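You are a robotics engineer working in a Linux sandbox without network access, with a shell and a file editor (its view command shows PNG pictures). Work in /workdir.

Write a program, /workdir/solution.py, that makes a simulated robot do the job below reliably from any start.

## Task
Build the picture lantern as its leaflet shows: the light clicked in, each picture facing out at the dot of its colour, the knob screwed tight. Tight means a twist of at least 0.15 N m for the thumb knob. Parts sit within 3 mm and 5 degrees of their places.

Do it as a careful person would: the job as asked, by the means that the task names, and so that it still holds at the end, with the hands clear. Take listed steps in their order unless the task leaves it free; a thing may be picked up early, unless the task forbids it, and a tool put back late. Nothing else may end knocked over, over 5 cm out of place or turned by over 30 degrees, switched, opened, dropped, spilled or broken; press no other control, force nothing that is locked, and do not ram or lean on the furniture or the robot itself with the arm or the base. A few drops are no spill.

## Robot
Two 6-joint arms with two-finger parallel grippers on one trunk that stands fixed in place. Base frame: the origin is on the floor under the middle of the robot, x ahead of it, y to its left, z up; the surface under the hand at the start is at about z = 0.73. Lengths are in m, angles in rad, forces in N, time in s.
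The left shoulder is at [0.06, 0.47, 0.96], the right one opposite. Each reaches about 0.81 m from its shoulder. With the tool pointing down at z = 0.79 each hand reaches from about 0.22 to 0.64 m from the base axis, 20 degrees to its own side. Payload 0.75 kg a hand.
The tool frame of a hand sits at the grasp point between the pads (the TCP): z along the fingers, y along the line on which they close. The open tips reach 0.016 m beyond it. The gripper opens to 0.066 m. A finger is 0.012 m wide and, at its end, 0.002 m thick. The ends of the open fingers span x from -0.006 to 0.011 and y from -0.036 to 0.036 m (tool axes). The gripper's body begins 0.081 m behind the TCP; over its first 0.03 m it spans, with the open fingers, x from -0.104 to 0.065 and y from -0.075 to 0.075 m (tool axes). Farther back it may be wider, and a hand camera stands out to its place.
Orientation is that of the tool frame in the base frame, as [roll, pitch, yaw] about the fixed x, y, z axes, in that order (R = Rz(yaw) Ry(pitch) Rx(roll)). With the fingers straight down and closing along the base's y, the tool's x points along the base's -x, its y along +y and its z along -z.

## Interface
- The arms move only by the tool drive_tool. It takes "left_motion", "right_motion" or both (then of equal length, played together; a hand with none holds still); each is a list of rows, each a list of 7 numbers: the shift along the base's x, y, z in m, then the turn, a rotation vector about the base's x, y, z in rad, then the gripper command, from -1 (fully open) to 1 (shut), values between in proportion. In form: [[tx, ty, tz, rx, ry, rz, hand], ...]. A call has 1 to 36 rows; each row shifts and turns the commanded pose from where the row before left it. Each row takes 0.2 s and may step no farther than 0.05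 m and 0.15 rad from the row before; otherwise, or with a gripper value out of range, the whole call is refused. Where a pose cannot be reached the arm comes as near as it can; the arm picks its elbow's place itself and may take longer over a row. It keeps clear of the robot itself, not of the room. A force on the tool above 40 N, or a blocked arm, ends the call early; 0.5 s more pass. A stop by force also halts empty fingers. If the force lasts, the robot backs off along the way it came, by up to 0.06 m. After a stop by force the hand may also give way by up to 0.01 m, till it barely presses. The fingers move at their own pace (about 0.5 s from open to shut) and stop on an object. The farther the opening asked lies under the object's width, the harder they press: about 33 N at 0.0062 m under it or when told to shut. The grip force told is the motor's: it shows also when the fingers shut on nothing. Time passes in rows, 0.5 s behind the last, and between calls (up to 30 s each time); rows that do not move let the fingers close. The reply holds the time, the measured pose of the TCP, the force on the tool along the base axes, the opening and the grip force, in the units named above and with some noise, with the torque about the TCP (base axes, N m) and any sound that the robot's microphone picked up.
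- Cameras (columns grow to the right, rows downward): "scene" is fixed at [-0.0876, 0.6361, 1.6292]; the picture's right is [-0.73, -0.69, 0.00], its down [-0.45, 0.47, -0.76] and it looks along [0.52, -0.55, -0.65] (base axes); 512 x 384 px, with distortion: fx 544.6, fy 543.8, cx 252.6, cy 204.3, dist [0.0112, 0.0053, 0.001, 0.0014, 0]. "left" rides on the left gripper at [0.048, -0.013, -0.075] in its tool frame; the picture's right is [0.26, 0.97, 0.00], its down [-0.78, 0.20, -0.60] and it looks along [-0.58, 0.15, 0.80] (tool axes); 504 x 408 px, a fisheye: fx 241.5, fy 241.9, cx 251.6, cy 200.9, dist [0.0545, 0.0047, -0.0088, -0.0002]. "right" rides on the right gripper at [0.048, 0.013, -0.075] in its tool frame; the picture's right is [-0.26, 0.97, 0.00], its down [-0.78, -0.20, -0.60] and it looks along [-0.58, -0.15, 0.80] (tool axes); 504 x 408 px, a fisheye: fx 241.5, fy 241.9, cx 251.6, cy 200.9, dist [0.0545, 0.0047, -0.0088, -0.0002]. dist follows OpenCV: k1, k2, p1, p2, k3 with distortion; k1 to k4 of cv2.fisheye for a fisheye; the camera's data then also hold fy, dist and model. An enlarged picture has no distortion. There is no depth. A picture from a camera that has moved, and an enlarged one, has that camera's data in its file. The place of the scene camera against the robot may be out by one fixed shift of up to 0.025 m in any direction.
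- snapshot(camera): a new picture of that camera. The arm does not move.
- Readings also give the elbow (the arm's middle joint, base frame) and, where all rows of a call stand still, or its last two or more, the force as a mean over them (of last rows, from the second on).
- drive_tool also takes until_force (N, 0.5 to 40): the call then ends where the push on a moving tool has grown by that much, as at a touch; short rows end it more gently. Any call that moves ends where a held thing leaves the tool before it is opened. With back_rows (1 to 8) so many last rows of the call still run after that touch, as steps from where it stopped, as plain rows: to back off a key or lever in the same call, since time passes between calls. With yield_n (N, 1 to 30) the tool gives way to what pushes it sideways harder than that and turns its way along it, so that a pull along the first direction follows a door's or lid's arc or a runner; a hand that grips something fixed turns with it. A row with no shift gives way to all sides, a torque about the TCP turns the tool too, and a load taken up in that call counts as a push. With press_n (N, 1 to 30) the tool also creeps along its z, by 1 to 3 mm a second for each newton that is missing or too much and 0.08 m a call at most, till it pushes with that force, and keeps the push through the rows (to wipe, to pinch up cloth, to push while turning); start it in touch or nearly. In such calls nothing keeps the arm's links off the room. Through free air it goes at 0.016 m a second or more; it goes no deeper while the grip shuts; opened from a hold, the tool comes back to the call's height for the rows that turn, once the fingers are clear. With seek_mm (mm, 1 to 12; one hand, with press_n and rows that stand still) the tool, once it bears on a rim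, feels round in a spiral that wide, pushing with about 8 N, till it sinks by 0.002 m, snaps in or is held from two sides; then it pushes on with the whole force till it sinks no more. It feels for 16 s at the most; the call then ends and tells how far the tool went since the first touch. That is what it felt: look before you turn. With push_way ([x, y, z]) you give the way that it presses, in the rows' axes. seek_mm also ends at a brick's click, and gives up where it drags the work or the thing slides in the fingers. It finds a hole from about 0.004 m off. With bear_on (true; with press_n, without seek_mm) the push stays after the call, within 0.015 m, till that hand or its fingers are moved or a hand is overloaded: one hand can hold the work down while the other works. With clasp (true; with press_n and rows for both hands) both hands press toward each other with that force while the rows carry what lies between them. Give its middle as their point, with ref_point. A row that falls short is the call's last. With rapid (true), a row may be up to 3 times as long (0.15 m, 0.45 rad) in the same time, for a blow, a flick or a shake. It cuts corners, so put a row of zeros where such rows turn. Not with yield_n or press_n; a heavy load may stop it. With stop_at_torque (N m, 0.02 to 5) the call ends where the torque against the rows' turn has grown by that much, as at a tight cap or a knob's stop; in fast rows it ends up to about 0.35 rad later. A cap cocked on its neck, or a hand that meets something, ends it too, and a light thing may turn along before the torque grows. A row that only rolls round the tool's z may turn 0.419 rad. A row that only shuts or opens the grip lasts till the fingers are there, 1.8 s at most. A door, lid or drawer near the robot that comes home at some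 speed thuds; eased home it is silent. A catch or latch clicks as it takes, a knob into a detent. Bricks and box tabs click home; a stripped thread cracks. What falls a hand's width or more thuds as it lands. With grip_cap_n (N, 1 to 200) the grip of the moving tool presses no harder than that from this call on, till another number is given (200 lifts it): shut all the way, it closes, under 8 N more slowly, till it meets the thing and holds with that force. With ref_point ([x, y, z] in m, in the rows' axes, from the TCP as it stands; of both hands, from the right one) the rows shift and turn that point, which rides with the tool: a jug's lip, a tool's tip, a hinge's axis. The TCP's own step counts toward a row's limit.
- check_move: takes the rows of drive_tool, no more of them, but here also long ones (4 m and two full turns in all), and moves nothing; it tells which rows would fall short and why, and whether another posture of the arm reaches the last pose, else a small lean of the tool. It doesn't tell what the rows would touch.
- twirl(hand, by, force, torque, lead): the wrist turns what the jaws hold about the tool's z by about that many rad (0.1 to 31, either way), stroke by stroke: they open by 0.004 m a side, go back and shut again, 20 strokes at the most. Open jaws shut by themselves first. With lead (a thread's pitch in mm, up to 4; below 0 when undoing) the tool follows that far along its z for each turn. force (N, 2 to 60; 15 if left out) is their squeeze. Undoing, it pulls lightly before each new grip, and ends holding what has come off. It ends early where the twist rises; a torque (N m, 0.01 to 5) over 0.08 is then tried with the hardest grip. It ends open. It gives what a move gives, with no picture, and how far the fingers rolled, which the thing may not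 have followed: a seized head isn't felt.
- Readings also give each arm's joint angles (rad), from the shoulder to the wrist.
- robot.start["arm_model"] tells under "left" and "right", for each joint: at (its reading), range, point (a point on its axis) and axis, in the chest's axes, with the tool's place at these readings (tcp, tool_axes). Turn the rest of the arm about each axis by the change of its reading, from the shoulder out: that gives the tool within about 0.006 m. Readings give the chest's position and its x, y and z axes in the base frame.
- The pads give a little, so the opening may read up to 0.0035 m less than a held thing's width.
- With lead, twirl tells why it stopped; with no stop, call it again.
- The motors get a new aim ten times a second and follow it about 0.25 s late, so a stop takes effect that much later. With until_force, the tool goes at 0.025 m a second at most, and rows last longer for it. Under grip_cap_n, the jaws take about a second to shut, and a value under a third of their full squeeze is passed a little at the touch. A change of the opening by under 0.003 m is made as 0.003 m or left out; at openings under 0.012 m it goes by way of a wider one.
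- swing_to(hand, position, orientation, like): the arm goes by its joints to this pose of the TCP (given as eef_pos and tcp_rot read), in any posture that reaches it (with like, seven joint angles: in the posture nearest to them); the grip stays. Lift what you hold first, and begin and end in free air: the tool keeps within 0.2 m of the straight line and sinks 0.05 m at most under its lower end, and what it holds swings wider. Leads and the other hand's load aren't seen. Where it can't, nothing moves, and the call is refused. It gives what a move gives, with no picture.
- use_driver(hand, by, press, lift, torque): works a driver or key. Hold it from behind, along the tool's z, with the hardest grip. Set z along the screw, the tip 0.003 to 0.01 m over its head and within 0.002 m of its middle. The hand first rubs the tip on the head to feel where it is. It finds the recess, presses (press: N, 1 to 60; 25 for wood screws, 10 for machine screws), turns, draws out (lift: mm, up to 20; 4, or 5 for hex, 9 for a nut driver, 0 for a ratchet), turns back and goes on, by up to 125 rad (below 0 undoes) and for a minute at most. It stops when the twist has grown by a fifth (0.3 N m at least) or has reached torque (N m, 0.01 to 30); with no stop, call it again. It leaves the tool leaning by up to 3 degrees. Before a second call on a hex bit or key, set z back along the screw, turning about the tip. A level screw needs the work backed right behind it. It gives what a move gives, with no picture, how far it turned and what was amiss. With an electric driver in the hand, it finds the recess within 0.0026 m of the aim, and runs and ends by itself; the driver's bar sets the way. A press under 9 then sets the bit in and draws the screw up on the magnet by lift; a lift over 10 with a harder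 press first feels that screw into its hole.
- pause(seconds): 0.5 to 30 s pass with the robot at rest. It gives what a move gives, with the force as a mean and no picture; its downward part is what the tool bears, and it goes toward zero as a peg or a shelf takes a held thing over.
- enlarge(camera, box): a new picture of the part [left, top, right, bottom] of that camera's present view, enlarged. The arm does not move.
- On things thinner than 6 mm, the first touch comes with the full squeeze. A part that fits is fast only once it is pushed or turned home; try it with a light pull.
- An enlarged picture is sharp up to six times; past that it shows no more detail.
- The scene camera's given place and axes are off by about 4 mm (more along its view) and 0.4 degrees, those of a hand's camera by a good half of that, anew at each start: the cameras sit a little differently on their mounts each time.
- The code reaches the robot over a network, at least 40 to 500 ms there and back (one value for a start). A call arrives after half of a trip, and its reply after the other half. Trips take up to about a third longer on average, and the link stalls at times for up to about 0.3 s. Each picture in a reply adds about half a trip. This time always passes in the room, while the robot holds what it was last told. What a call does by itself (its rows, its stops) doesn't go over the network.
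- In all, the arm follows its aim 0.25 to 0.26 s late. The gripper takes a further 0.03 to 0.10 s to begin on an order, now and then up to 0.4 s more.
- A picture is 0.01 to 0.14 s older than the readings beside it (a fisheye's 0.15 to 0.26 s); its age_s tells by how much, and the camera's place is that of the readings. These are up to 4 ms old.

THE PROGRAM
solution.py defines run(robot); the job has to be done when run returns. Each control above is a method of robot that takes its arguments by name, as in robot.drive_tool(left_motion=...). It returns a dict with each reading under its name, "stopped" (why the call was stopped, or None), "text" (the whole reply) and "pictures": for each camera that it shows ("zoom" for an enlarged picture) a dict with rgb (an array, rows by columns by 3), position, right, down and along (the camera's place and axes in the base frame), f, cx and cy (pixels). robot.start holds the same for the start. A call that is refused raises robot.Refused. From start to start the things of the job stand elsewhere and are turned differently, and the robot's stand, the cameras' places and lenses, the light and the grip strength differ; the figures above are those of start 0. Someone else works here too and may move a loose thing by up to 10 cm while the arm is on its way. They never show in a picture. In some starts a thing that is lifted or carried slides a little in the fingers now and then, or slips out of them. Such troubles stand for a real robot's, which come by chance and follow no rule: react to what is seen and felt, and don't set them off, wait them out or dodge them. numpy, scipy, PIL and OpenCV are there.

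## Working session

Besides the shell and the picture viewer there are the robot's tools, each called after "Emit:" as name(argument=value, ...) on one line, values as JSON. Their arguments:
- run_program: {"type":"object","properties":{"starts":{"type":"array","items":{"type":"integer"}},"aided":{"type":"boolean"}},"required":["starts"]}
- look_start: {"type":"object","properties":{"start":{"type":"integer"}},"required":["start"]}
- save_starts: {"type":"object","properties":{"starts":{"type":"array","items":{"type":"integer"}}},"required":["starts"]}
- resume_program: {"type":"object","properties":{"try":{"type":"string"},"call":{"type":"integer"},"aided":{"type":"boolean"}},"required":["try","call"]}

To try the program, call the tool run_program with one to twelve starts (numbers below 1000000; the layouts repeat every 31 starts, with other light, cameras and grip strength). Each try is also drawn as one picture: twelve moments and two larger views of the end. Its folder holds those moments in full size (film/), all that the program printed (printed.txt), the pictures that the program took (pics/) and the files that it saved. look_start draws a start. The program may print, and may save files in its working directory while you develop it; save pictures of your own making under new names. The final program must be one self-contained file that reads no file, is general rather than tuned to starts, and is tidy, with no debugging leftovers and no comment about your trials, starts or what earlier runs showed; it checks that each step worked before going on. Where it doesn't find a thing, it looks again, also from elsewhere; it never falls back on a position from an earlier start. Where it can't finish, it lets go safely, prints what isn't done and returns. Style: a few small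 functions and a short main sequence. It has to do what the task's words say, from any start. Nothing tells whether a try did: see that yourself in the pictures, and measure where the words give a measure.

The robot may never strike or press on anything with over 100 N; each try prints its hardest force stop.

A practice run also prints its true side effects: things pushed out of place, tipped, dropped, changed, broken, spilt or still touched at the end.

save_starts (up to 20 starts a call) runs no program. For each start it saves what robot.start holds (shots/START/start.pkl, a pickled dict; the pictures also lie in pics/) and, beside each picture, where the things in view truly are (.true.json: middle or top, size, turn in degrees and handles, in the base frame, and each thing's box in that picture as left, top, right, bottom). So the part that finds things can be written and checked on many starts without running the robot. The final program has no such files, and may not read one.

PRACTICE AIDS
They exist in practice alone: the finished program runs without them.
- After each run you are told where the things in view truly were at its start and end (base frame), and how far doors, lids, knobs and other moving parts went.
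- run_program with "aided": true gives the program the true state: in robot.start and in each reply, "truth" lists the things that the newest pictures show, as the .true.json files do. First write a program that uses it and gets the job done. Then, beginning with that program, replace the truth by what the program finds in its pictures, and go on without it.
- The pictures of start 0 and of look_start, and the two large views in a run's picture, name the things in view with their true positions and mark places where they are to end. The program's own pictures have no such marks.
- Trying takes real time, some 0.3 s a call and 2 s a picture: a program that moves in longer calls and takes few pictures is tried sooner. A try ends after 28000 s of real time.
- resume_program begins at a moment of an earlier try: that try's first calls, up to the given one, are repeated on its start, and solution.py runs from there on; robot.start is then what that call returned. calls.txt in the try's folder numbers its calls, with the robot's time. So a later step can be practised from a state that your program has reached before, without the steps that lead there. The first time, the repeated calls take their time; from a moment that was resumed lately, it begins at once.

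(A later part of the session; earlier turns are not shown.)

```bash
cd /workdir; cat src/d_arm.py
```

```text
# ---------------------------------------------------------------- arms

UPPER, BEND, FORE, TOOL = 0.3059, 0.1974, 0.300, 0.1997
LOWEST = np.array([-2.9, -1.7, 0.45, -1.9, 0.25, -2.92])
HIGHEST = np.array([2.9, 1.22, 2.9, 1.9, 2.1, 2.92])
DEAD_BAND = np.array([4.5, 13, 8, 2, 1.5, 3]) * 1e-3
STIFFNESS = np.array([43, 150, 120, 10, 37, 10.0])
CONTACT, PADS = np.array([(1.5, 0, 11), (4, 0, 15)]) * MM


class Failure(Exception):
    """A step didn't work."""


class OutOfReach(Failure):
    """The robot ended a move early, because the arm can't get there."""


def pointing(heading, lean=0.0):
    """Tool axes: fingers down, tipped by lean toward the heading, camera behind."""
    return rot(heading * Z) @ rot((np.pi - lean) * Y)


def spin(axis, angle):
    angle = np.asarray(angle)
    return Rotation.from_rotvec(angle.reshape(-1, 1) * axis).as_matrix().reshape(*angle.shape, 3, 3)


def sweep(corners, pace=0.035):
    """Joint angles on the way through these, each joint turning evenly, with a rest at each corner."""
    path = []
    for first, last in zip(corners, corners[1:]):
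        count = int(np.max(np.abs(last - first) * [0.55, 0.55, 0.45, 0.3, 0.3, 0.27]) / pace) + 1
        path += list(np.linspace(first, last, count + 1)[count < 2 or len(path) < 2:])
    return path


class Arm:
    """Kinematics, calibration and friction-aware motion of one arm."""

    def __init__(self, robot, name):
        self.robot, self.name, start = robot, name, robot.start
        self.shoulder = np.add(start["arm_model"][name]["point"][1], start["chest position"])
        self.errors, self.grip, self.held = np.zeros(10), -1.0, None
        self.note(start)
        self.lens = View(start["pictures"][name])
        self.mount = inv(self.read) @ self.lens.pose
        self.aim = pose(self.read[:3, 3] + 0.008 * Z, pointing(0))
        self.droop, self.way = self.q - self.inverse(self.aim), np.zeros(6)
        self.home = pose([0.29, 0.85 * self.shoulder[1], 1.0], pointing(0))
        table = np.array([[x, y, 0.73] for x in np.arange(0.24, 0.42, 0.02) for y in np.arange(-0.45, 0.5, 0.02)])
        self.register(self.tagged(self.lens))
        colours = self.lens.sample(self.lens.project(table)[None])[0, self.lens.shows(table)]
        grey = np.median(colours, 0) if len(colours) > 20 else np.ones(3)
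        self.grey = 164 * (grey / grey[1]).clip(0.88, 1.12)

    @property
    def hand(self):
        return Thing("hand", self.pose, shape=hand_shape(round(self.width / MM)))

    @property
    def pads(self):
        return carry(self.pose, PADS)

    @property
    def load(self):
        """The force with which the hand bears down, friction included."""
        return self.reply[self.name + "_ft_force"][2]

    @property
    def twist(self):
        """The torque with which the hand turns a screw inward, friction included."""
        return -self.pose[:3, 2] @ self.reply[self.name + "_moment"]

    def forward(self, q):
        pitch = q[1] + q[2]
        wrist = UPPER * spin(Y, q[1] + BEND)[:, 2] + FORE * spin(Y, pitch)[:, 2]
        R = spin(Z, q[0]) @ Rotation.from_euler("YZY", [pitch, q[3], q[4]]).as_matrix() @ spin(Z, q[5])
        return pose(self.shoulder + spin(Z, q[0]) @ wrist + TOOL * R[:, 2], R)

    def inverse(self, T):
        """Joint angles for one or many poses; a pose too far away gives the stretched arm."""
        wrist = T[..., :3, 3] - TOOL * T[..., :3, 2] - self.shoulder
        reach = norm(wrist, axis=-1)
        elbow = np.arccos(np.clip((reach ** 2 - UPPER ** 2 - FORE ** 2) / (2 * UPPER * FORE), -1, 1))
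        upper = np.arccos(wrist[..., 2] / reach) - np.arctan2(FORE * np.sin(elbow), UPPER + FORE * np.cos(elbow))
        waist = np.arctan2(wrist[..., 1], wrist[..., 0])
        M = spin(Y, -upper - elbow) @ spin(Z, -waist) @ T[..., :3, :3]
        return np.stack([waist, upper - BEND, elbow + BEND, np.arctan2(M[..., 1, 2], M[..., 0, 2]),
                         np.arccos(M[..., 2, 2].clip(-1, 1)), np.arctan2(M[..., 2, 1], -M[..., 2, 0])], -1)

    def ease(self, T):
        """How far the joints stay from their limits at these poses; below zero they are out of reach."""
        q = self.inverse(np.asarray(T))
        return np.minimum(q - LOWEST, HIGHEST - q).min(-1)

    def correction(self, q, errors):
        """From the pose that is read to the true one: joint offsets and sag under the arm's weight."""
        T = self.forward(q)
        levers = [(self.forward(q + 1e-4 * e)[2, 3] - T[2, 3]) / 1e-4 for e in np.eye(6)[1:5]]
        levers[2:] = np.tanh(np.array(levers[2:]) / 0.06)
        return self.forward(q + errors[:6] + np.r_[0, errors[6:] * levers, 0]) @ inv(T)

    def note(self, reply):
        self.reply, self.width = reply, reply[self.name + "_width"]
        self.angles = np.delete(reply[self.name + "_joint angles"], 2) * ([-1, 1, 1, -1, 1, -1] if self.name == "left" else 1)
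        self.stand(pose(reply[self.name + "_eef_pos"], Rotation.from_euler("xyz", reply[self.name + "_tcp_rot"]).as_matrix()))

    def stand(self, read):
        self.read, self.pose = read, self.correction(self.angles, self.errors) @ read
        self.q = self.inverse(self.pose)

    def renew(self):
        """Take a new calibration into account."""
        before = self.q
        self.stand(self.read)
        self.droop += self.q - before

    def send(self, aims, **options):
        rows = []
        for aim in aims:
            step = between(self.aim, aim)
            count = int(max(norm(step[:3]) / 0.048, norm(step[3:]) / 0.145)) + 1
            rows += [[*(step / count).tolist(), float(self.grip)]] * count
            self.aim = aim
        for first in range(0, len(rows), 36):
            self.note(self.robot.drive_tool(**{self.name + "_motion": rows[first:first + 36]}, **options))
            note_move(self)  # DEV
            if self.reply["stopped"]:
                self.resume()
                raise Failure(self.reply["stopped"])
            if "out of reach" in self.reply["text"]:
                log("SHORT", [line for line in self.reply["text"].split("\n") if "out of reach" in line], len(rows) - first)  # DEV
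                self.resume()
                if rows[first + 36:] or norm(between(self.aim, aims[-1]) * [1, 1, 1, 0.1, 0.1, 0.1]) > 0.015:
                    raise OutOfReach("the " + self.name + " arm can't get there")

    def resume(self):
        """After a stop the robot holds the tool where it is."""
        self.aim, self.way = self.forward(self.q - self.droop), np.zeros(6)

    def slopes(self, point):
        """How a point that rides with the tool shifts and turns with each joint."""
        at = pose(carry(inv(self.pose), point))
        return np.array([between(self.pose @ at, self.forward(self.q + 1e-5 * e) @ at) for e in np.eye(6)]).T / 1e-5

    def follow(self, path, learn=True):
        """Drive through these joint angles, leading each joint by its friction."""
        aims, anchor = [], self.q
        for q in path:
            moves = np.abs(q - anchor) > 0.002
            self.way, anchor = np.where(moves, np.sign(q - anchor), self.way), np.where(moves, q, anchor)
            aims.append(self.forward(q - self.droop + DEAD_BAND * self.way))
        self.send(aims + aims[-1:])
        if learn:
            self.droop += (self.q - path[-1]).clip(-0.06, 0.06)

    def nearest(self, goal, point):
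        """Joint angles for a pose; sticky joints that barely have to turn rest, and the wrist places the point."""
        change = self.inverse(goal) - self.q
        free = np.abs(change) > [0.003, 0.003, 0.005, 0, 0, 0]
        slopes = self.slopes(point) * np.array([1, 1, 0.3, 0.04, 0.04, 0.1])[:, None]
        return self.q + free * change + np.linalg.lstsq(slopes * free, slopes @ (change * ~free), rcond=1e-4)[0]

    def slide(self, goal, pace=0.012, learn=True, point=None):
        """Move the tool along a straight line."""
        step = between(self.pose, goal)
        count = int(max(norm(step[:3]), norm(step[3:]) * 0.15) / pace) + 1
        point = self.pose[:3, 3] if point is None else point
        poses = [nudged(self.pose, step * (i + 1) / count) for i in range(count)]
        self.follow([self.nearest(T, point) if count < 4 else self.inverse(T) for T in poses], learn)

    def settle(self, goal, within=0.0012, point=None):
        """Move to a pose nearby and correct till the point, by default the TCP, is there."""
        at = pose() if point is None else pose(carry(inv(self.pose), point))
        for _ in range(4):
            miss = between(self.pose @ at, goal @ at)
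            if norm(miss * [1, 1, 0.6, 0.06, 0.06, 0.06]) < within:
                return
            self.slide(goal, point=(self.pose @ at)[:3, 3])

    def inch(self, goal, point, drop):
        """One small step down, in which the wrist alone steers the point sideways to where the goal has it."""
        at, slopes, before = pose(carry(inv(self.pose), point)), self.slopes(point), self.q
        miss = between(self.pose @ at, goal @ at)
        turn = np.linalg.lstsq(slopes[[0, 1, 5], 3:], 0.6 * miss[[0, 1, 5]], rcond=0.02)[0]
        self.send([self.forward(self.inverse(raised(self.aim, -drop - slopes[2, 3:] @ turn)) + np.r_[0, 0, 0, turn])] * 2)
        self.way = np.where(np.abs(self.q - before) > 0.004, np.sign(self.q - before), self.way)
        if self.load < 4.5:
            self.droop = self.q - self.inverse(self.aim) + DEAD_BAND * self.way

    def press(self, point, force):
        """Push down at a point that rides with the tool."""
        load = -force * self.slopes(point)[2] / STIFFNESS
        self.follow([self.q + share * load for share in np.linspace(0, 1, int(force / 4) + 2)[1:]], learn=False)

    def rub(self, point, centre, radius, force=2.5):
        """Push down lightly while the wrist leads the point in a spiral round the centre."""
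        slopes, shares = self.slopes(point), np.r_[0, np.linspace(0, 1, 33), 0]
        steer = np.r_[np.zeros((3, 2)), inv(slopes[[0, 1, 5], 3:])[:, :2]]
        spiral = (centre - point)[:2] + radius * shares[:, None] * np.c_[np.cos(8 * np.pi * shares), np.sin(8 * np.pi * shares)]
        self.follow(self.q - force * slopes[2] / STIFFNESS + spiral @ steer.T, learn=False)

    def roll(self, angle, point, pace=0.14, **options):
        """Turn the hand, by the wrist alone, about a point between the fingers."""
        wrist, axis = pose(-TOOL * Z), unit(carry(inv(self.pose), point) + TOOL * Z)
        angles = np.r_[np.linspace(0, angle, int(abs(angle) / pace) + 2)[1:], angle]
        self.send([self.aim @ wrist @ turned(part * axis) @ inv(wrist) for part in angles], **options)

    def relax(self):
        """Stop leading the joints, so that the hand pushes nowhere."""
        self.way = np.zeros(6)
        self.follow([self.q], learn=False)

    def open(self, opening, force=200):
        grip = np.clip(1 - opening / 0.033, -1, 1)
        if grip != self.grip:
            self.grip = grip
            self.send([self.aim] * 4, grip_cap_n=force)

    def picture(self, points=None):
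        """What the hand camera sees, enlarged on these points if they are given."""
        self.lens.pose, frame = self.pose @ self.mount, None
        if points is not None:
            pixels = self.lens.project(points).clip(0, self.lens.size)
            half = max(np.ptp(pixels, axis=0).max() / 2 + 8, 45)
            middle = ((pixels.min(0) + pixels.max(0)) / 2).clip(half, self.lens.size - half)
            frame = np.r_[middle - half, middle + half].astype(int).tolist() if half < 135 else None
        reply = self.robot.enlarge(camera=self.name, box=frame) if frame else self.robot.snapshot(camera=self.name)
        view = self.register(self.tagged(View(reply["pictures"]["zoom" if frame else self.name])))
        note_picture(self, view)  # DEV
        return view

    def tagged(self, view):
        view.arm, view.read, view.angles, view.width = self, self.read, self.angles, self.width
        return view

    def register(self, view):
        """Give a view the pose that follows from the calibration."""
        tool = self.correction(view.angles, self.errors) @ view.read
        view.pose, view.blockers = tool @ self.mount, [Thing("fingers", tool, shape=hand_shape(round(view.width / MM), True)), STAND]
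        return view

    def facing(self, target, distance, heading, lean, roll=0.0):
        """The tool pose from which the camera has the target just clear of the fingertips."""
        sight = unit(np.array([-0.24, -4 * self.mount[1, 3], 1]))
        R = pointing(heading, lean) @ rot(roll * sight)
        return pose(target - R @ (distance * sight + self.mount[:3, 3]), R)
```

```bash
cd /workdir; cat src/i_steps.py src/j_main.py; cat tools/mv.py; cat tools/kl.sh
```

```text
# ---------------------------------------------------------------- the steps of the job

RACK_NEAR = np.array([0.51, 0.34])


def survey_base(bench):
    """Find the rack and the base, and calibrate both arms."""
    bench.things = []
    for arm in bench.arms:
        bench.travel(arm, pose([0.34, 0.5 * arm.shoulder[1], 0.95], pointing(0, -0.1)))
        fit_mount(arm)
    bench.rack, bench.base = bench.find(["kit", "base"])
    if not calibrate(bench, bench.base):
        raise Failure("the views of the base don't agree")


def survey_parts(bench):
    """Find all other parts, and tell the panels apart by their colours."""
    rack = bench.rack
    bench.things = [bench.base, rack] + [Thing(kind, T, rack) for kind, T in IN_RACK]
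    rack.kind, rack.shape = "rack", SHAPES["rack"]
    views, panels = survey_rack(bench), bench.all("panel")
    face = np.array(list(itertools.product([2], range(-32, 33, 4), range(16, 82, 4)))) * MM
    bench.panels = dict(zip(colour_names([shade(views, carry(panel.pose, face), bench.things) for panel in panels]), panels))
    *_, tray = bench.find(["roof", "plate", "light", "globe", "knob", "tray"], [(0.57, -0.33, 0.75), (0.38, -0.14, 0.75)])
    with contextlib.suppress(Failure):
        bench.inspect(tray)
    tray.pose = resting("tray", tray.middle, 0, 0, bearing(tray.pose[:3, 0]))
    bench.rack_home = rack.pose


def survey_rack(bench):
    """Find the rack's pose anew, and what still stands in it. Returns the pictures."""
    rack = bench.rack
    parts = [thing for thing in bench.things if thing.carrier is rack]
    kit = Thing("kit", rack.pose, shape=functools.reduce(lambda shape, part: shape.add(part.shape, part.local), parts, Shape().add(rack.shape)))
    things, bench.things = bench.things, [thing for thing in bench.things if thing not in (rack, *parts)] + [kit]
    try:
        views = bench.inspect(kit)
    finally:
        rack.pose, bench.things = kit.pose, things
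    log("rack parts", [round(quality(views, part, things), 2) for part in parts])  # DEV
    for part in parts:
        if quality(views, part, things) < 0.25:
            part.attach(None)
    return views


def fetch_base(bench):
    """Slide the base to where both arms reach it from above, clearing the way first."""
    base = bench.base
    bench.inspect(base)
    start = base.pose[:3, 3]
    corner, end = np.array([min(start[0], 0.38), *start[1:]]), np.array([*WORKPLACE[:2], start[2]])
    bench.reserved = np.r_[np.linspace(start, corner, 4), [end]]
    for thing in [thing for thing in bench.things if thing.kind in ("globe", "knob", "light")]:
        distances = norm((thing.middle - bench.reserved)[:, :2], axis=1)
        if distances.min() < 0.14 or distances[-1] < 0.17:
            bench.inspect(thing)
            set_aside(bench, thing)
    haul(bench, base, base, [pose(point, base.pose[:3, :3]) for point in bench.reserved[1:]])
    bench.reserved = [WORKPLACE]
    bench.inspect(base)


def fit_light(bench):
    """Seat the light and press on it, harder and harder, till it clicks in."""
    light, = bench.all("light")
    arm, place = fetch(bench, light, seat_pose("light"), 30)
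    seat(bench, arm, place, 0.009)
    top = carry(light.pose, 0.033 * Z)
    poke(bench, arm, top)
    with contextlib.suppress(Failure):
        for force in range(4, 30, 3):
            arm.press(top, force)
            log("press", force, (carry(arm.pose, [0.002, 0, 0.016]) - top) * 1e3, clicked(arm))  # DEV
            if clicked(arm):
                break
    slack = 0.005 if clicked(arm) else 0.002
    arm.slide(raised(arm.pose, 0.04), learn=False)
    arm.open(0.066)
    confirm(bench, arm, light, place, slack)


def clicked(arm):
    return "snap" in arm.reply["text"] or "click" in arm.reply["text"]


def fit_part(bench, kind, side=0, most_lean=180):
    """Seat the next part of this kind; one that has left the rack comes first."""
    part = min((part for part in bench.all(kind) if part.carrier is not bench.base), key=lambda part: part.carrier is bench.rack)
    seat(bench, *fetch(bench, part, seat_pose(kind, side), most_lean), 0.0025)


def pull_rack(bench):
    """Slide the rack, by a post, to where the far panels can be gripped from above."""
    rack = bench.rack
    if norm(rack.pose[:2, 3] - RACK_NEAR) > 0.02:
        haul(bench, rack, [post for post in bench.all("post") if post.carrier is rack][-2], [pose([*RACK_NEAR, rack.pose[2, 3]], rack.pose[:3, :3])])
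        survey_rack(bench)


def return_rack(bench):
    """Slide the rack back, by the last panel."""
    rack = bench.rack
    goal = nudged(bench.rack_home, np.r_[0.02 * unit(rack.middle - bench.rack_home[:3, 3]) * [1, 1, 0], 0, 0, 0])
    for last in [thing for thing in bench.things if thing.carrier is rack][:1]:
        haul(bench, rack, last, [pose([*goal[:2, 3], rack.pose[2, 3]], rack.pose[:3, :3])])
        survey_rack(bench)
    if norm((rack.pose - bench.rack_home)[:2, 3]) > 0.04:
        raise Failure("the rack isn't back in its place")


def fit_panel(bench, colours):
    """Slide in the farthest of these panels that is left, its picture facing the dot of its colour."""
    colour = max((colour for colour in colours if bench.panels[colour].carrier is not bench.base),
                 key=lambda colour: (bench.panels[colour].carrier is not bench.rack, bench.panels[colour].middle[0]))
    panel = bench.panels[colour]
    if not any(arm.held for arm in bench.arms):
        views = bench.inspect(bench.base)
        dots = [carry(bench.base.pose @ turned(side * np.pi / 2 * Z), circle(4, 26, (63, 0)) * MM) for side in range(4)]
        bench.dots = colour_names([shade(views, dot, bench.things) for dot in dots])
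        log("dots", bench.dots, [shade(views, dot, bench.things) for dot in dots])  # DEV
    arm, place = fetch(bench, panel, seat_pose("panel", bench.dots.index(colour)), 40)
    seat(bench, arm, place, 0.0025)


def fit_knob(bench):
    """Set the knob on the stud and screw it tight."""
    (knob,), (roof,) = bench.all("knob"), bench.all("roof")
    if knob.carrier is not roof:
        start_knob(bench, knob, roof)
    arm, grip = bench.worker, knob_grip(bench.worker, knob)
    post_watcher(bench, bench.partner(arm), knob.middle, alike("knob", grip, 12))
    bench.travel(arm, raised(grip, 0.04))
    bench.mismatch = np.eye(4)
    observe(bench, arm, roof, knob.middle)
    if not any(stroke(bench, knob, roof) < 0.0018 and tighten(bench, knob, roof) for _ in range(12)):
        raise Failure("the knob doesn't get tight")
    straighten(bench, knob, roof)


# ---------------------------------------------------------------- the job

def lift_hands(bench):
    """Lift both hands clear, and forget a part that has left the fingers."""
    for arm in bench.arms:
        with contextlib.suppress(Failure):
            if arm.held and not holds(arm, arm.held.kind):
                arm.held.attach(None)
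                arm.held = None
            if not arm.held:
                arm.open(min(arm.width + 0.012, 0.066))
            arm.slide(raised(arm.pose, np.clip(0.97 - arm.pose[2, 3], 0, 0.12)), learn=False)


def insist(bench, step):
    """Do a step; after a mishap, clear up, look at the rack again and try anew. Tells whether it worked."""
    for attempt in range(5):
        bench.margin = 0.004 if attempt < 2 else 0
        try:
            if attempt and bench.panels and not any(arm.held for arm in bench.arms) and any(part.carrier is bench.rack for part in bench.things):
                survey_rack(bench)
            step(bench)
            return True
        except Exception as trouble:
            print("trouble:", trouble)
            log("RETRY", repr(trouble), "" if isinstance(trouble, Failure) else __import__("traceback").format_exc())  # DEV
            lift_hands(bench)
    return False


def withdraw(bench):
    """Lay down whatever is still held, and take both hands away."""
    for arm in bench.arms:
        with contextlib.suppress(Failure):
            if thing := arm.held:
                spot = free_spots(bench, thing)[0]
                put(bench, arm, nudged(thing.pose, np.r_[(spot - thing.middle)[:2], TABLE - thing.corners[:, 2].min(), 0, 0, 0]))
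            arm.open(0.066)
            bench.travel(arm, arm.home)


STEPS = [
    ("finding the base", survey_base),
    ("finding the parts", survey_parts),
    ("base", fetch_base),
    ("light", fit_light),
    ("globe", functools.partial(fit_part, kind="globe", most_lean=30)),
    ("drawing the rack near", pull_rack),
    *[(f"post {side + 1}", functools.partial(fit_part, kind="post", side=side)) for side in range(4)],
    *[(f"panel {number}", functools.partial(fit_panel, colours=("purple", "green"))) for number in (1, 2)],
    ("panel 3", functools.partial(fit_panel, colours=("orange", "blue"))),
    ("putting the rack back", return_rack),
    ("panel 4", functools.partial(fit_panel, colours=("orange", "blue"))),
    ("ceiling plate", functools.partial(fit_part, kind="plate")),
    ("roof", functools.partial(fit_part, kind="roof")),
    ("knob", fit_knob),
]


def run(robot):
    bench, undone = Bench(robot), []
    for index, (name, step) in enumerate(STEPS):
        if not insist(bench, step):
            undone += [name] if step is return_rack else [later for later, _ in STEPS[index:]]
            if step is not return_rack:
                break
    withdraw(bench)
    print("not done: " + ", ".join(undone) if undone else "the lantern is built")
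import sys,numpy as np
np.set_printoptions(linewidth=200,suppress=True)
run,name,a,b=sys.argv[1:5]
D=np.array([[float(x) for x in l.split()[1:]] for l in open(f'/workdir/runs/{run}/moves.txt') if l.startswith(name)])
f=lambda v:' '.join('%.0f'%x for x in v*1e3)
for p,d in zip(D,D[1:]):
    if int(a)<=d[0]<=int(b): print(int(d[0]),'dq',f(d[7:13]-p[7:13]),'| E',f(d[1:7]-d[7:13]))
print(D[D[:,0]<=int(b)][-1,7:13].round(2))
grep -v "^ \|^$\|inspect\|refit\|at grip\|observe\|enter\|sink" /workdir/runs/$1/log.txt | awk -v c=${2:-0} '$1+0>=c' | sed -E 's/ +/ /g; s/\[ /[/g; s/ \]/]/g; s/ [0-9]+s / /; /tight |stroke|stopped|slip5|pressed/!s/([0-9]\.[0-9])[0-9]+([] ])/\1\2/g' | cut -c1-150 | head -100
```

```bash
cd /workdir; cat src/h_seat.py; cat src/e_kinds.py
```

```text
# ---------------------------------------------------------------- seating parts on the base

# height of a seated part's foot over the base's underside, and how far it slides home (mm)
SEATS = {"light": (14, 12), "globe": (39.5, 8), "post": (15, 12), "panel": (26, 90), "plate": (116.3, 8), "roof": (123.3, 28), "knob": (157.3, 9)}
HOVER = 0.025


def depth(thing):
    return SEATS[thing.kind][1] * MM


def seat_pose(kind, side=0):
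    at = {"post": (46, 46), "panel": (46, 0)}.get(kind, (0, 0))
    return turned(side * np.pi / 2 * Z) @ pose(np.array([*at, SEATS[kind][0]]) * MM)


def lantern(bench):
    return [bench.base] + [thing for thing in bench.things if thing.carrier is bench.base]


def post_watcher(bench, watcher, mouth, tools, face=None):
    """Bring a hand to where it sees the mouth of a seat, clear of the other hand at these poses and not edge-on to a face."""
    hands = [Thing("hand", T, shape=hand_shape(40)) for T in tools]
    points = np.r_[mouth + circle(8, 4, sides=6) * MM, bench.base.corners[4:] + MM * Z]
    poses = bench.viewpoints(watcher, (mouth + bench.base.middle) / 2, (0.28, 0.33, 0.39), (0, 0.35, -0.35, 0.7, -0.7, 1, -1), (0.75, 0.55))
    poses = [T for T in poses if bench.gaps(watcher, T, hands).min() > 0.04]
    poses = [T for T in poses if face is None or abs(unit((T @ watcher.mount)[:3, 3] - mouth) @ face) > 0.3] or poses
    if not poses:
        raise Failure("can't watch the seat")
    watcher.open(0.066)
    bench.travel(watcher, bench.clearest(watcher, poses, points, lantern(bench) + hands)[0])
    try:
        refit(bench, watcher, bench.base, 0.02, (0.01, 0.05))
    except Failure:
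        bench.inspect(bench.base)
        raise


def whereabouts(bench, arm, thing, view):
    """Where the part should be, and then where it may have slid or swivelled to between the fingers."""
    T, pads = thing.pose, arm.pose @ pose(CONTACT)
    yield T
    swivels = [pads @ turned(angle * Y) @ inv(pads) @ T for angle in np.linspace(-0.5, 0.5, 11)]
    yield from [trial.pose for trial in locate([view], thing, swivels, 0.014, (0.004, 0.05), bench.things)[:2]]


def observe(bench, arm, thing, mouth):
    """Fit the part and the lantern in the pictures of both hands."""
    base, watcher = bench.base, bench.partner(arm)
    near = arm.picture(np.r_[thing.corners, mouth + circle(50, 0) * MM])
    far = watcher.picture(np.r_[thing.corners, base.corners])
    far.blockers.append(arm.hand)
    start, told, fits = base.pose, far.pose, []
    things = [thing] + [part for part in lantern(bench) if part is not thing]
    for thing.pose in whereabouts(bench, arm, thing, far):
        base.pose, far.pose = start, bench.mismatch @ told
        doubts = {thing: (0.002, 0.03), base: (0.003, 0.02), far: (0.003, 0.01)}
        fit([near, far], things, doubts, (20, 20, 12, 8, 5, 3, 2), bench.things)
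        fits.append((thing.quality, base.quality, thing.pose, base.pose, far.pose))
        if thing.quality > 0.75:
            break
    thing.quality, base.quality, thing.pose, base.pose, far.pose = max(fits, key=lambda found: sum(found[:2]))
    bench.mismatch = far.pose @ inv(told)
    note_fit("observe", [near, far], things, bench.things, "mis", (carry(bench.mismatch, mouth) - mouth) * 1e3, [round(f[0], 2) for f in fits])  # DEV
    if thing.quality < 0.45 or base.quality < 0.5:
        raise Failure("lost sight of the " + thing.kind)


def offset(bench, thing, place):
    """Shift and turn from the seat to the part, in the seat's axes."""
    T = inv(bench.base.pose @ place) @ thing.pose
    return between(np.eye(4), likest(thing.kind, T, np.eye(4)))


def tool_over(bench, thing, place, height=0.0):
    """The tool pose that holds the part this high over a place on the base."""
    return likest(thing.kind, bench.base.pose @ raised(place, height), thing.pose) @ inv(thing.local)


def way_in(bench, arm, place, attempt):
    """The part's pose on the base for each height over the mouth of its seat.

    A panel goes in tilted: one corner finds its groove and leans on it, which lines up the other.
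    From one attempt to the next the corners take turns, and the aim shifts a little."""
    def stage(end, height):
        shift = np.interp(height / MM, (-7, -5, 1.5, 2.5), (1, 2, 2, -1.5)) * Y + (0, 0, 1, 1, -1)[attempt] * X
        return raised(place, depth(arm.held) + height) @ pose(end * shift * MM, rot(-end * 5.5 * DEG * X))

    ease = {end: arm.ease(tool_over(bench, arm.held, stage(end, HOVER))) for end in ((1, -1) if arm.held.kind == "panel" else (0,))}
    ends = sorted(ease, key=ease.get, reverse=True)
    return functools.partial(stage, ends[-1] if attempt % 2 and ease[ends[-1]] > 0.03 else ends[0])


def align(bench, arm, stage, mouth):
    """Bring the part to a pose on the base, till the pictures agree with the readings."""
    thing = arm.held
    for _ in range(3):
        arm.slide(tool_over(bench, thing, stage), point=thing.pose[:3, 3])
        before = offset(bench, thing, stage)
        observe(bench, arm, thing, mouth)
        change = offset(bench, thing, stage) - before
        log("align", offset(bench, thing, stage) * 1e3, "change", change * 1e3)  # DEV
        if norm(change * [1, 1, 0.5, 0.02, 0.02, 0.03]) < 0.0015 and norm(before[:2]) < 0.004:
            return


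def descend(bench, arm, place, stage, floor, drop):
    """Inch the part down, through its poses for each height over the mouth; tells whether it got to the floor."""
    thing, heights = arm.held, [1] * 10
    while (height := offset(bench, thing, place)[2] - depth(thing)) > floor:
        log("enter", height * 1e3, offset(bench, thing, stage(height))[[0, 1, 3, 4]] * 1e3)  # DEV
        if height > heights[-10 if height > 0.005 else -4] - 0.0015 or len(heights) > 40 or len(heights) > 10 and arm.load > 7:
            return False
        heights.append(height)
        arm.inch(tool_over(bench, thing, stage(height)), thing.pose[:3, 3], drop)
    return True


def enter(bench, arm, place, mouth, attempt=0):
    """Line the part up over its seat and inch it into the mouth."""
    stage, panel = way_in(bench, arm, place, attempt), arm.held.kind == "panel"
    align(bench, arm, stage(0.015 if panel else 0.012), mouth)
    descend(bench, arm, place, stage, -0.009 if panel else -0.004, 0.0024)


def in_grooves(bench, panel, place):
    """Whether both lower corners of the panel are in the grooves of the posts."""
    corners = np.outer((1, -1), 0.0405 * Y)
    misses = carry(nudged(np.eye(4), offset(bench, panel, place)), corners) - corners
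    log("grooves", misses.ravel() * 1e3)  # DEV
    return (np.abs(misses) < [0.003, 0.0045, depth(panel) - 0.0015]).all()


def glide(bench, arm, place, mouth):
    """Set the panel upright and let it down the grooves, making sure on the way that it runs in both."""
    panel = arm.held
    for floor in (-0.035, 0.0065 - depth(panel)):
        observe(bench, arm, panel, mouth)
        if not in_grooves(bench, panel, place):
            return
        arm.slide(tool_over(bench, panel, place, offset(bench, panel, place)[2] - 0.004), 0.003, point=panel.pose[:3, 3])
        descend(bench, arm, place, lambda height: raised(place, depth(panel) + height), floor, 0.005)


def sink(bench, arm, place, slack):
    """Lower the part to the bottom of its seat, rubbing it about where it catches."""
    thing, stalls = arm.held, 0
    while (height := offset(bench, thing, place)[2]) > slack and stalls < 3:
        aim = max(-0.002 - 0.002 * stalls, height - (0.007 if height > depth(thing) - 0.014 else 0.012))
        arm.slide(tool_over(bench, thing, place, aim), 0.003, False, thing.pose[:3, 3])
        log("sink", offset(bench, thing, place) * 1e3)  # DEV
        if offset(bench, thing, place)[2] > max(height - 0.0012, slack):
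            stalls += 1
            arm.rub(thing.pose[:3, 3], (bench.base.pose @ place)[:3, 3], (1 + 1.5 * stalls) * MM)
            log("rubbed", offset(bench, thing, place) * 1e3)  # DEV


def bring(bench, arm, place):
    """Carry the held part over its seat, with the other hand watching; returns the seat's mouth."""
    thing, target = arm.held, bench.base.pose @ place
    mouth = carry(target, depth(thing) * Z)
    tools = [raised(target, height) @ inv(thing.local) for height in (0, depth(thing) + HOVER)]
    tools += list(alike("knob", tools[0], 12)) if thing.kind == "knob" else []
    post_watcher(bench, bench.partner(arm), mouth, tools, target[:3, 0] if thing.kind == "panel" else None)
    bench.travel(arm, tools[1])
    refit(bench, arm, thing, 0.006, (0.002, 0.05))
    bench.mismatch = np.eye(4)
    observe(bench, arm, thing, mouth)
    return mouth


def seat(bench, arm, place, slack):
    """Put the held part into its seat, till at most the slack is left, and let go."""
    thing, mouth = arm.held, bring(bench, arm, place)
    for attempt in range(5):
        enter(bench, arm, place, mouth, attempt)
        if thing.kind == "panel":
            glide(bench, arm, place, mouth)
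        else:
            sink(bench, arm, place, slack - 0.001)
        observe(bench, arm, thing, mouth)
        height = offset(bench, thing, place)[2]
        log("seated?", offset(bench, thing, place) * 1e3)  # DEV
        if height < slack or thing.kind == "panel" and height < 0.012 and in_grooves(bench, thing, place):
            let_go(arm, thing.kind)
            return confirm(bench, arm, thing, place, slack)
        arm.slide(raised(arm.pose, depth(thing) + HOVER - height), 0.004)
    raise Failure("the " + thing.kind + " doesn't go in")


def sits(bench, thing, place, slack):
    """Whether the part is at its place; of a panel, only the upper edge tells."""
    miss = offset(bench, thing, place)
    log("released", miss * 1e3)  # DEV
    if thing.kind == "panel":
        return miss[2] < 0.004 and abs(miss[0] + 0.088 * miss[4]) < 0.005 and abs(miss[5]) < 0.08
    return miss[2] < slack + 0.0005 and norm(miss[:2]) < 0.003 and norm(miss[3:]) < 0.08 + 0.04 * (thing.shape.radius < 0.04)


def confirm(bench, arm, thing, place, slack):
    """Check that a part sits in its seat, and count it to the lantern from then on."""
    thing.attach(None)
    for _ in range(2):
        thing.pose = likest(thing.kind, bench.base.pose @ place, thing.pose)
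        observe(bench, arm, thing, thing.middle)
        if sits(bench, thing, place, slack):
            thing.carrier, thing.local = bench.base, place
            return
    raise Failure("the " + thing.kind + " doesn't sit right")


def fetch(bench, thing, place, most_lean):
    """Take the part in a grip that suits its seat; returns the arm, with the seat as turned for that grip."""
    for _ in range(4):
        if holder := [arm for arm in bench.arms if arm.held is thing]:
            return holder[0], thing.seat
        if thing.carrier is None:
            bench.inspect(thing)
        seats = place[None] if thing.kind == "panel" else alike(thing.kind, place, 24)
        wishes = bench.base.pose @ seats, depth(thing) + HOVER, most_lean
        if choice := plan(bench, thing, *wishes):
            thing.seat = inv(bench.base.pose) @ choice[2]
            pick(bench, choice[0], thing, choice[1])
            return choice[0], thing.seat
        set_aside(bench, thing, *wishes)
    raise Failure("can't get a good grip on the " + thing.kind)


def poke(bench, arm, point):
    """Set the shut fingertips on a point from above."""
    others = bench.obstacles()
    poses = [pose(point + 0.016 * Z, pointing(bearing(point - arm.shoulder) + turn, lean) @ rot(roll * Z))
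             for lean in (0, 0.3, 0.6) for turn in (0, 0.6, -0.6) for roll in (0, 0.8, -0.8, 1.6, -1.6)]
    poses = [raised(T, -0.016) @ pose(-np.array([0.002, 0, 0.016])) for T in poses]
    arm.open(0)
    T = next((T for T in poses if arm.ease(T) > 0.05 and bench.gaps(arm, raised(T, 0.008), others).min() > 0.006), None)
    if T is None:
        raise Failure("can't reach in to press")
    bench.travel(arm, raised(T, 0.03))
    arm.settle(raised(T, 0.008), 0.002)
    arm.slide(raised(T, -0.002), 0.003, learn=False)


# ---------------------------------------------------------------- what is known of the parts

TABLE, BOARD = 0.73, 0.017
WORKPLACE = np.array([0.285, 0.025, TABLE])
STAND = Thing("stand", shape=box((-200, -700, 600), (177, 700, 842)))
TOP = Thing("table", shape=box((190, -900, 600), (900, 900, 730)))
LEAFLET = Thing("leaflet", shape=Shape(20).solid(square((100, 400), 730, (800, 0)), square((40, 400), 1010, (860, 0))))
POST_ROW = -70
IN_RACK = ([("post", pose(np.array([POST_ROW, y, 5]) * MM)) for y in (-90, -30, 30, 90)]
           + [("panel", pose(np.array([x, y, 5]) * MM, rot(np.pi * Z))) for x in (0, 72.5) for y in (-60, 60)])
SHAPES["kit"] = functools.reduce(lambda kit, part: kit.add(SHAPES[part[0]], part[1]), IN_RACK, Shape().add(SHAPES["rack"]))

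# how many turns about z look alike; the tilts it may rest in; where it is gripped, its width there, the greatest lean of the grip
Kind = collections.namedtuple("Kind", "turns tilts point width lean", defaults=(None,) * 3)
KINDS = {
    "kit": Kind(1, (0,)), "rack": Kind(2, (0,)), "tray": Kind(2, (0,)),
    "base": Kind(4, (0,), (48.7, 0, 21.5), 52.6, 50), "post": Kind(4, (0, 25, 90), (0, 0, 68), 18, 120),
    "panel": Kind(2, (0,), (0, 0, 58), 3, 40), "plate": Kind(4, (0, 10), (0, 0, 17), 24, 50),
    "roof": Kind(4, (0, 10), (0, 0, 30.5), 32, 50), "light": Kind(360, (0, 90, 180), (0, 0, 19.5), 44, 180),
    "globe": Kind(360, (0, 40, 90, 180), (0, 0, 21), 39, 180), "knob": Kind(360, (0, 45, 90, 180), (0, 0, 7.5), 27, 180),
}

# size of a patch (mm), and its least and greatest redness, yellowness and brightness
PAINTS = {
    "base": (130, (0.15, 0.26, -0.4), (0.7, 0.9, 1)), "tray": (200, (0.08, 0.13, -0.6), (0.3, 0.4, 0.4)),
    "kit": (150, (-9, -0.25, -1.5), (-0.35, 0.25, 0.1)), "post": (25, (-9, -0.25, -1.5), (-0.35, 0.25, 0.1)),
    "plate": (100, (-0.1, -0.1, 0.2), (0.14, 0.28, 1)), "roof": (100, (-9, -0.25, -0.3), (-0.25, 0.25, 1)),
    "light": (44, (-0.3, -0.3, -9), (0.3, 0.3, -0.45)), "globe": (38, (-0.1, -0.05, 0.1), (0.14, 0.3, 1)),
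    "knob": (26, (-0.1, 0.42, -2), (0.8, 9, 1)),
}
HUES = {"orange": (0.6, 0.8), "green": (-0.65, 0.75), "purple": (0.5, -0.85), "blue": (-0.75, -0.65)}


def alike(kind, T, most=360):
    """All poses that look like this one."""
    count = min(KINDS[kind].turns, most)
    turns = np.tile(np.eye(4), (count, 1, 1))
    turns[:, :3, :3] = spin(Z, np.arange(count) * 2 * np.pi / count)
    return T @ turns


def likest(kind, T, reference):
    poses = alike(kind, T)
    return poses[np.einsum("nij,ij->n", poses[:, :3, :3], reference[:3, :3]).argmax()]


def resting(kind, spot, angle, heading, spun=0.0, level=TABLE):
    """The pose of a thing with its middle over a spot, tipped by an angle toward a heading."""
    shape, R = SHAPES[kind], rot(heading * Z) @ rot(angle * Y) @ rot((spun - heading * (angle < 1)) * Z)
    return pose([*(spot[:2] - (R @ shape.middle)[:2]), level - (shape.corners @ R[2]).min()], R)


def attitudes(kind, spot):
    """The poses in which a thing may be found at a spot."""
    turns, poses = KINDS[kind].turns, []
    for angle in KINDS[kind].tilts:
        headings = [0] if angle % 180 == 0 else range(0, 360, 90 if angle < 20 else 10 if kind == "post" else 24)
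        spins = range(0, 360 // turns, 9) if angle < 20 else [0]
        poses += [resting(kind, spot, *np.radians([angle, heading, spun])) for heading in headings for spun in spins]
    return poses


def tints(view, points):
    """Redness, yellowness and brightness where these points show."""
    r, g, b = np.moveaxis(np.log((view.sample(view.project(points)) + 4) / view.arm.grey), -1, 0)
    return np.stack([r - g, g - b, g], -1)


def painted(view, kind, points):
    shades = tints(view, points)
    return ((shades > PAINTS[kind][1]) & (shades < PAINTS[kind][2])).all(-1)


def spots(view, kind, others):
    """Places on the table where the picture has a patch of this kind's colour and size."""
    step, height = 0.004, TABLE + SHAPES[kind].middle[2] + BOARD / 2
    grid = np.stack(np.meshgrid(np.arange(0.2, 0.65 + SHAPES[kind].radius, step), np.arange(-0.62, 0.62, step), [height]), -1)[:, :, 0]
    mask = painted(view, kind, grid) & (norm(grid - view.pose[:3, 3], axis=2) < 0.5)
    mask[mask] = view.shows(grid[mask], others)
    size = round(PAINTS[kind][0] * MM / step)
    inner, outer = (cv2.blur(mask.astype(np.float32), (n, n)) for n in (size, 2 * size))
    score, found = inner - 0.8 * outer, []
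    while len(found) < 3 and score.max() > 0.07:
        found.append(grid.reshape(-1, 3)[score.argmax()])
        score[norm(grid - found[-1], axis=2) < PAINTS[kind][0] * MM] = 0
    return found


def paint_share(view, thing, others):
    """How much of the thing shows its kind's colour."""
    points = outline(view, thing, others)[0]
    if len(points) < 10:
        return 0.0
    return painted(view, thing.kind, carry(thing.pose, 0.8 * points + 0.2 * thing.shape.middle)[None]).mean()


def shade(views, points, others):
    """The usual tint of these points where they show; grey if they never do."""
    found = np.concatenate([tints(view, points[None])[0, view.shows(points, others)] for view in views])
    return np.median(found, 0) if len(found) else np.zeros(3)


def colour_names(shades):
    """The four colours, matched to four measured tints."""
    hues = unit(np.array(shades)[:, :2])
    return max(itertools.permutations(HUES), key=lambda names: sum(hue @ HUES[name] for hue, name in zip(hues, names)))
```

```bash
cd /workdir; for s in 3 8 11; do echo "== $s"; cat runs/041_start$s/ck.txt | tail -3; done; bash tools/kl.sh 041_start8 891; cat runs/041_start8/moves.txt | head -3
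```

```text
== 3
panel3 732 1178.2
plate 778 1252.5
roof 827 1328.5
== 8
roof 891 1253.0
knob 1139 1700.2
away 1143 1711.9
== 11
panel3 744 1048.9
plate 790 1111.7
roof 837 1179.3
891 released [-0.2 -0.4 0.6 -6.5 -3.7 -3.6]
891 CHECKPOINT roof 891
898 plan knob right 42.3 tilt 42.371
912 shut 26.7 29.8 [-0.7 -2.6 -2.1 -4.0 0.9 -1.6]
926 align [0.6 0.5 2.6 4.7 -1.4 -2.1] change [0.0 0.0 -0.0 4.4 0.4 -0.8]
937 on stud [-0.9 0.2 7.3 10.5 -5.6 -2.6]
951 gauge [951] roof q0.9 at [293.8 28.2 854.6] tilt 0.6 yaw 160.2; knob q0.9 at [294.2 28.1 895.1] tilt 0.6 yaw 160.2; base q0.9 at [293. 27.2 729.6]
958 clasp [-0.8 1.2 9.3] 27.5
960 stroke 2.601 0.12 [-0.46 0.54 11.74]
966 gauge [966] roof q0.9 at [294.6 28.3 854.7] tilt 0.6 yaw 159.8; knob q0.9 at [295. 28.2 894.2] tilt 0.6 yaw 159.8; base q0.9 at [293.1 27.5 729.8]
975 clasp [0.6 -0.2 9.9] 27.2
977 stroke 2.594 0.07 [1.23 -1.86 11.69]
983 gauge [983] roof q0.9 at [294.1 28.7 854.7] tilt 0.5 yaw 159.5; knob q0.9 at [294.4 28.6 893.3] tilt 0.5 yaw 159.5; base q0.9 at [293.1 27.5 729.8
992 clasp [0.7 -0.9 12.4] 27.5
998 clasp [0.1 1.4 10.8] 27.5
1004 clasp [-0.1 0.6 6.1] 27.7
1006 stroke 2.603 0.07 [0.25 1.59 4.28]
1012 gauge [1012] roof q0.9 at [294. 28.4 854.8] tilt 0.6 yaw 159.1; knob q0.9 at [294.3 28.3 892.4] tilt 0.6 yaw 159.1; base q0.9 at [293. 27.6 729.8
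1017 clasp [0.0 -0.4 5.5] 27.7
1019 stroke 2.601 0.07 [-0.31 0.07 9.22]
1025 gauge [1025] roof q0.9 at [294.4 28.6 854.9] tilt 0.5 yaw 158.5; knob q0.9 at [294.7 28.5 891.5] tilt 0.5 yaw 158.5; base q0.9 at [293.3 27.6 729
1035 clasp [-1.4 -2.1 13.8] 25.8
1043 clasp [0.6 0.4 8.7] 27.4
1045 stroke 2.592 0.109 [0.11 0.92 12.31]
1051 gauge [1051] roof q0.9 at [294.2 28.3 854.9] tilt 0.5 yaw 158.2; knob q0.9 at [294.5 28.2 890.7] tilt 0.5 yaw 158.2; base q0.9 at [293.2 27.7 729
1059 clasp [0.2 -1.1 7.6] 27.7
1061 stroke 2.599 0.049 [-0.36 1.29 9.34]
1067 gauge [1067] roof q0.9 at [293.7 28.2 854.8] tilt 0.6 yaw 158.5; knob q0.9 at [294.1 28.1 889.9] tilt 0.6 yaw 158.5; base q0.9 at [293.1 27.4 729
1074 clasp [-0.0 -0.1 8.1] 27.4
1076 stroke 2.591 0.079 [-1.21 -1.21 12.04]
1081 gauge [1081] roof q0.9 at [297. 26.2 858.4] tilt 3.9 yaw 156.4; knob q0.9 at [299.1 25.3 892.6] tilt 3.9 yaw 156.4; base q0.9 at [294.9 25.9 729.
1097 clasp [-0.8 0.2 3.2] 26.6
1104 clasp [0.0 -0.7 8.2] 26.6
1115 tight idle 0.051 [0. 0. 14. 13. 16. 20. 25. 21. 24. 19. 20. 17.] [-0.17 1.64 1.43]
1116 loaded 
1122 gauge [1122] roof q0.9 at [297.1 25.9 858.2] tilt 3.9 yaw 156.0; knob q0.9 at [299.3 25.1 892.4] tilt 3.9 yaw 156.0; base q0.9 at [293.3 25.1 729
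1125 gauge [1125] roof q0.9 at [296.9 25.7 858.4] tilt 4.0 yaw 156.0; knob q0.9 at [299.2 24.9 892.5] tilt 4.0 yaw 156.0; base q0.9 at [293. 25. 730.]
1133 clasp [-0.6 -1.8 6.7] 26.9
1139 gauge [1139] roof q0.9 at [298.3 24.4 858.1] tilt 3.8 yaw 159.6; knob q0.9 at [300.5 23.8 892.4] tilt 3.8 yaw 159.6; base q0.9 at [293.6 25.4 729
1139 CHECKPOINT knob 1139
1143 CHECKPOINT away 1143
left 1 -0.66923 0.0965 1.7952 -0.06688 1.30002 -0.65412 -0.6652 0.12173 1.79151 -0.06115 1.30211 -0.64326 4.9 -2.8 -0.2 0.04 0.02 -0.05 0.0659 0.1
left 2 -0.66923 0.0965 1.7952 -0.06688 1.30002 -0.65412 -0.66562 0.12128 1.79203 -0.06186 1.30652 -0.64349 2.2 -1.4 -0.8 0.01 -0.09 -0.03 0.04 0.1
left 4 -0.66923 0.0965 1.7952 -0.06688 1.30002 -0.65412 -0.66562 0.12117 1.79182 -0.06186 1.30684 -0.64351 1.4 -2.2 -0.3 0.03 0.04 -0.01 0.0659 0.0
```

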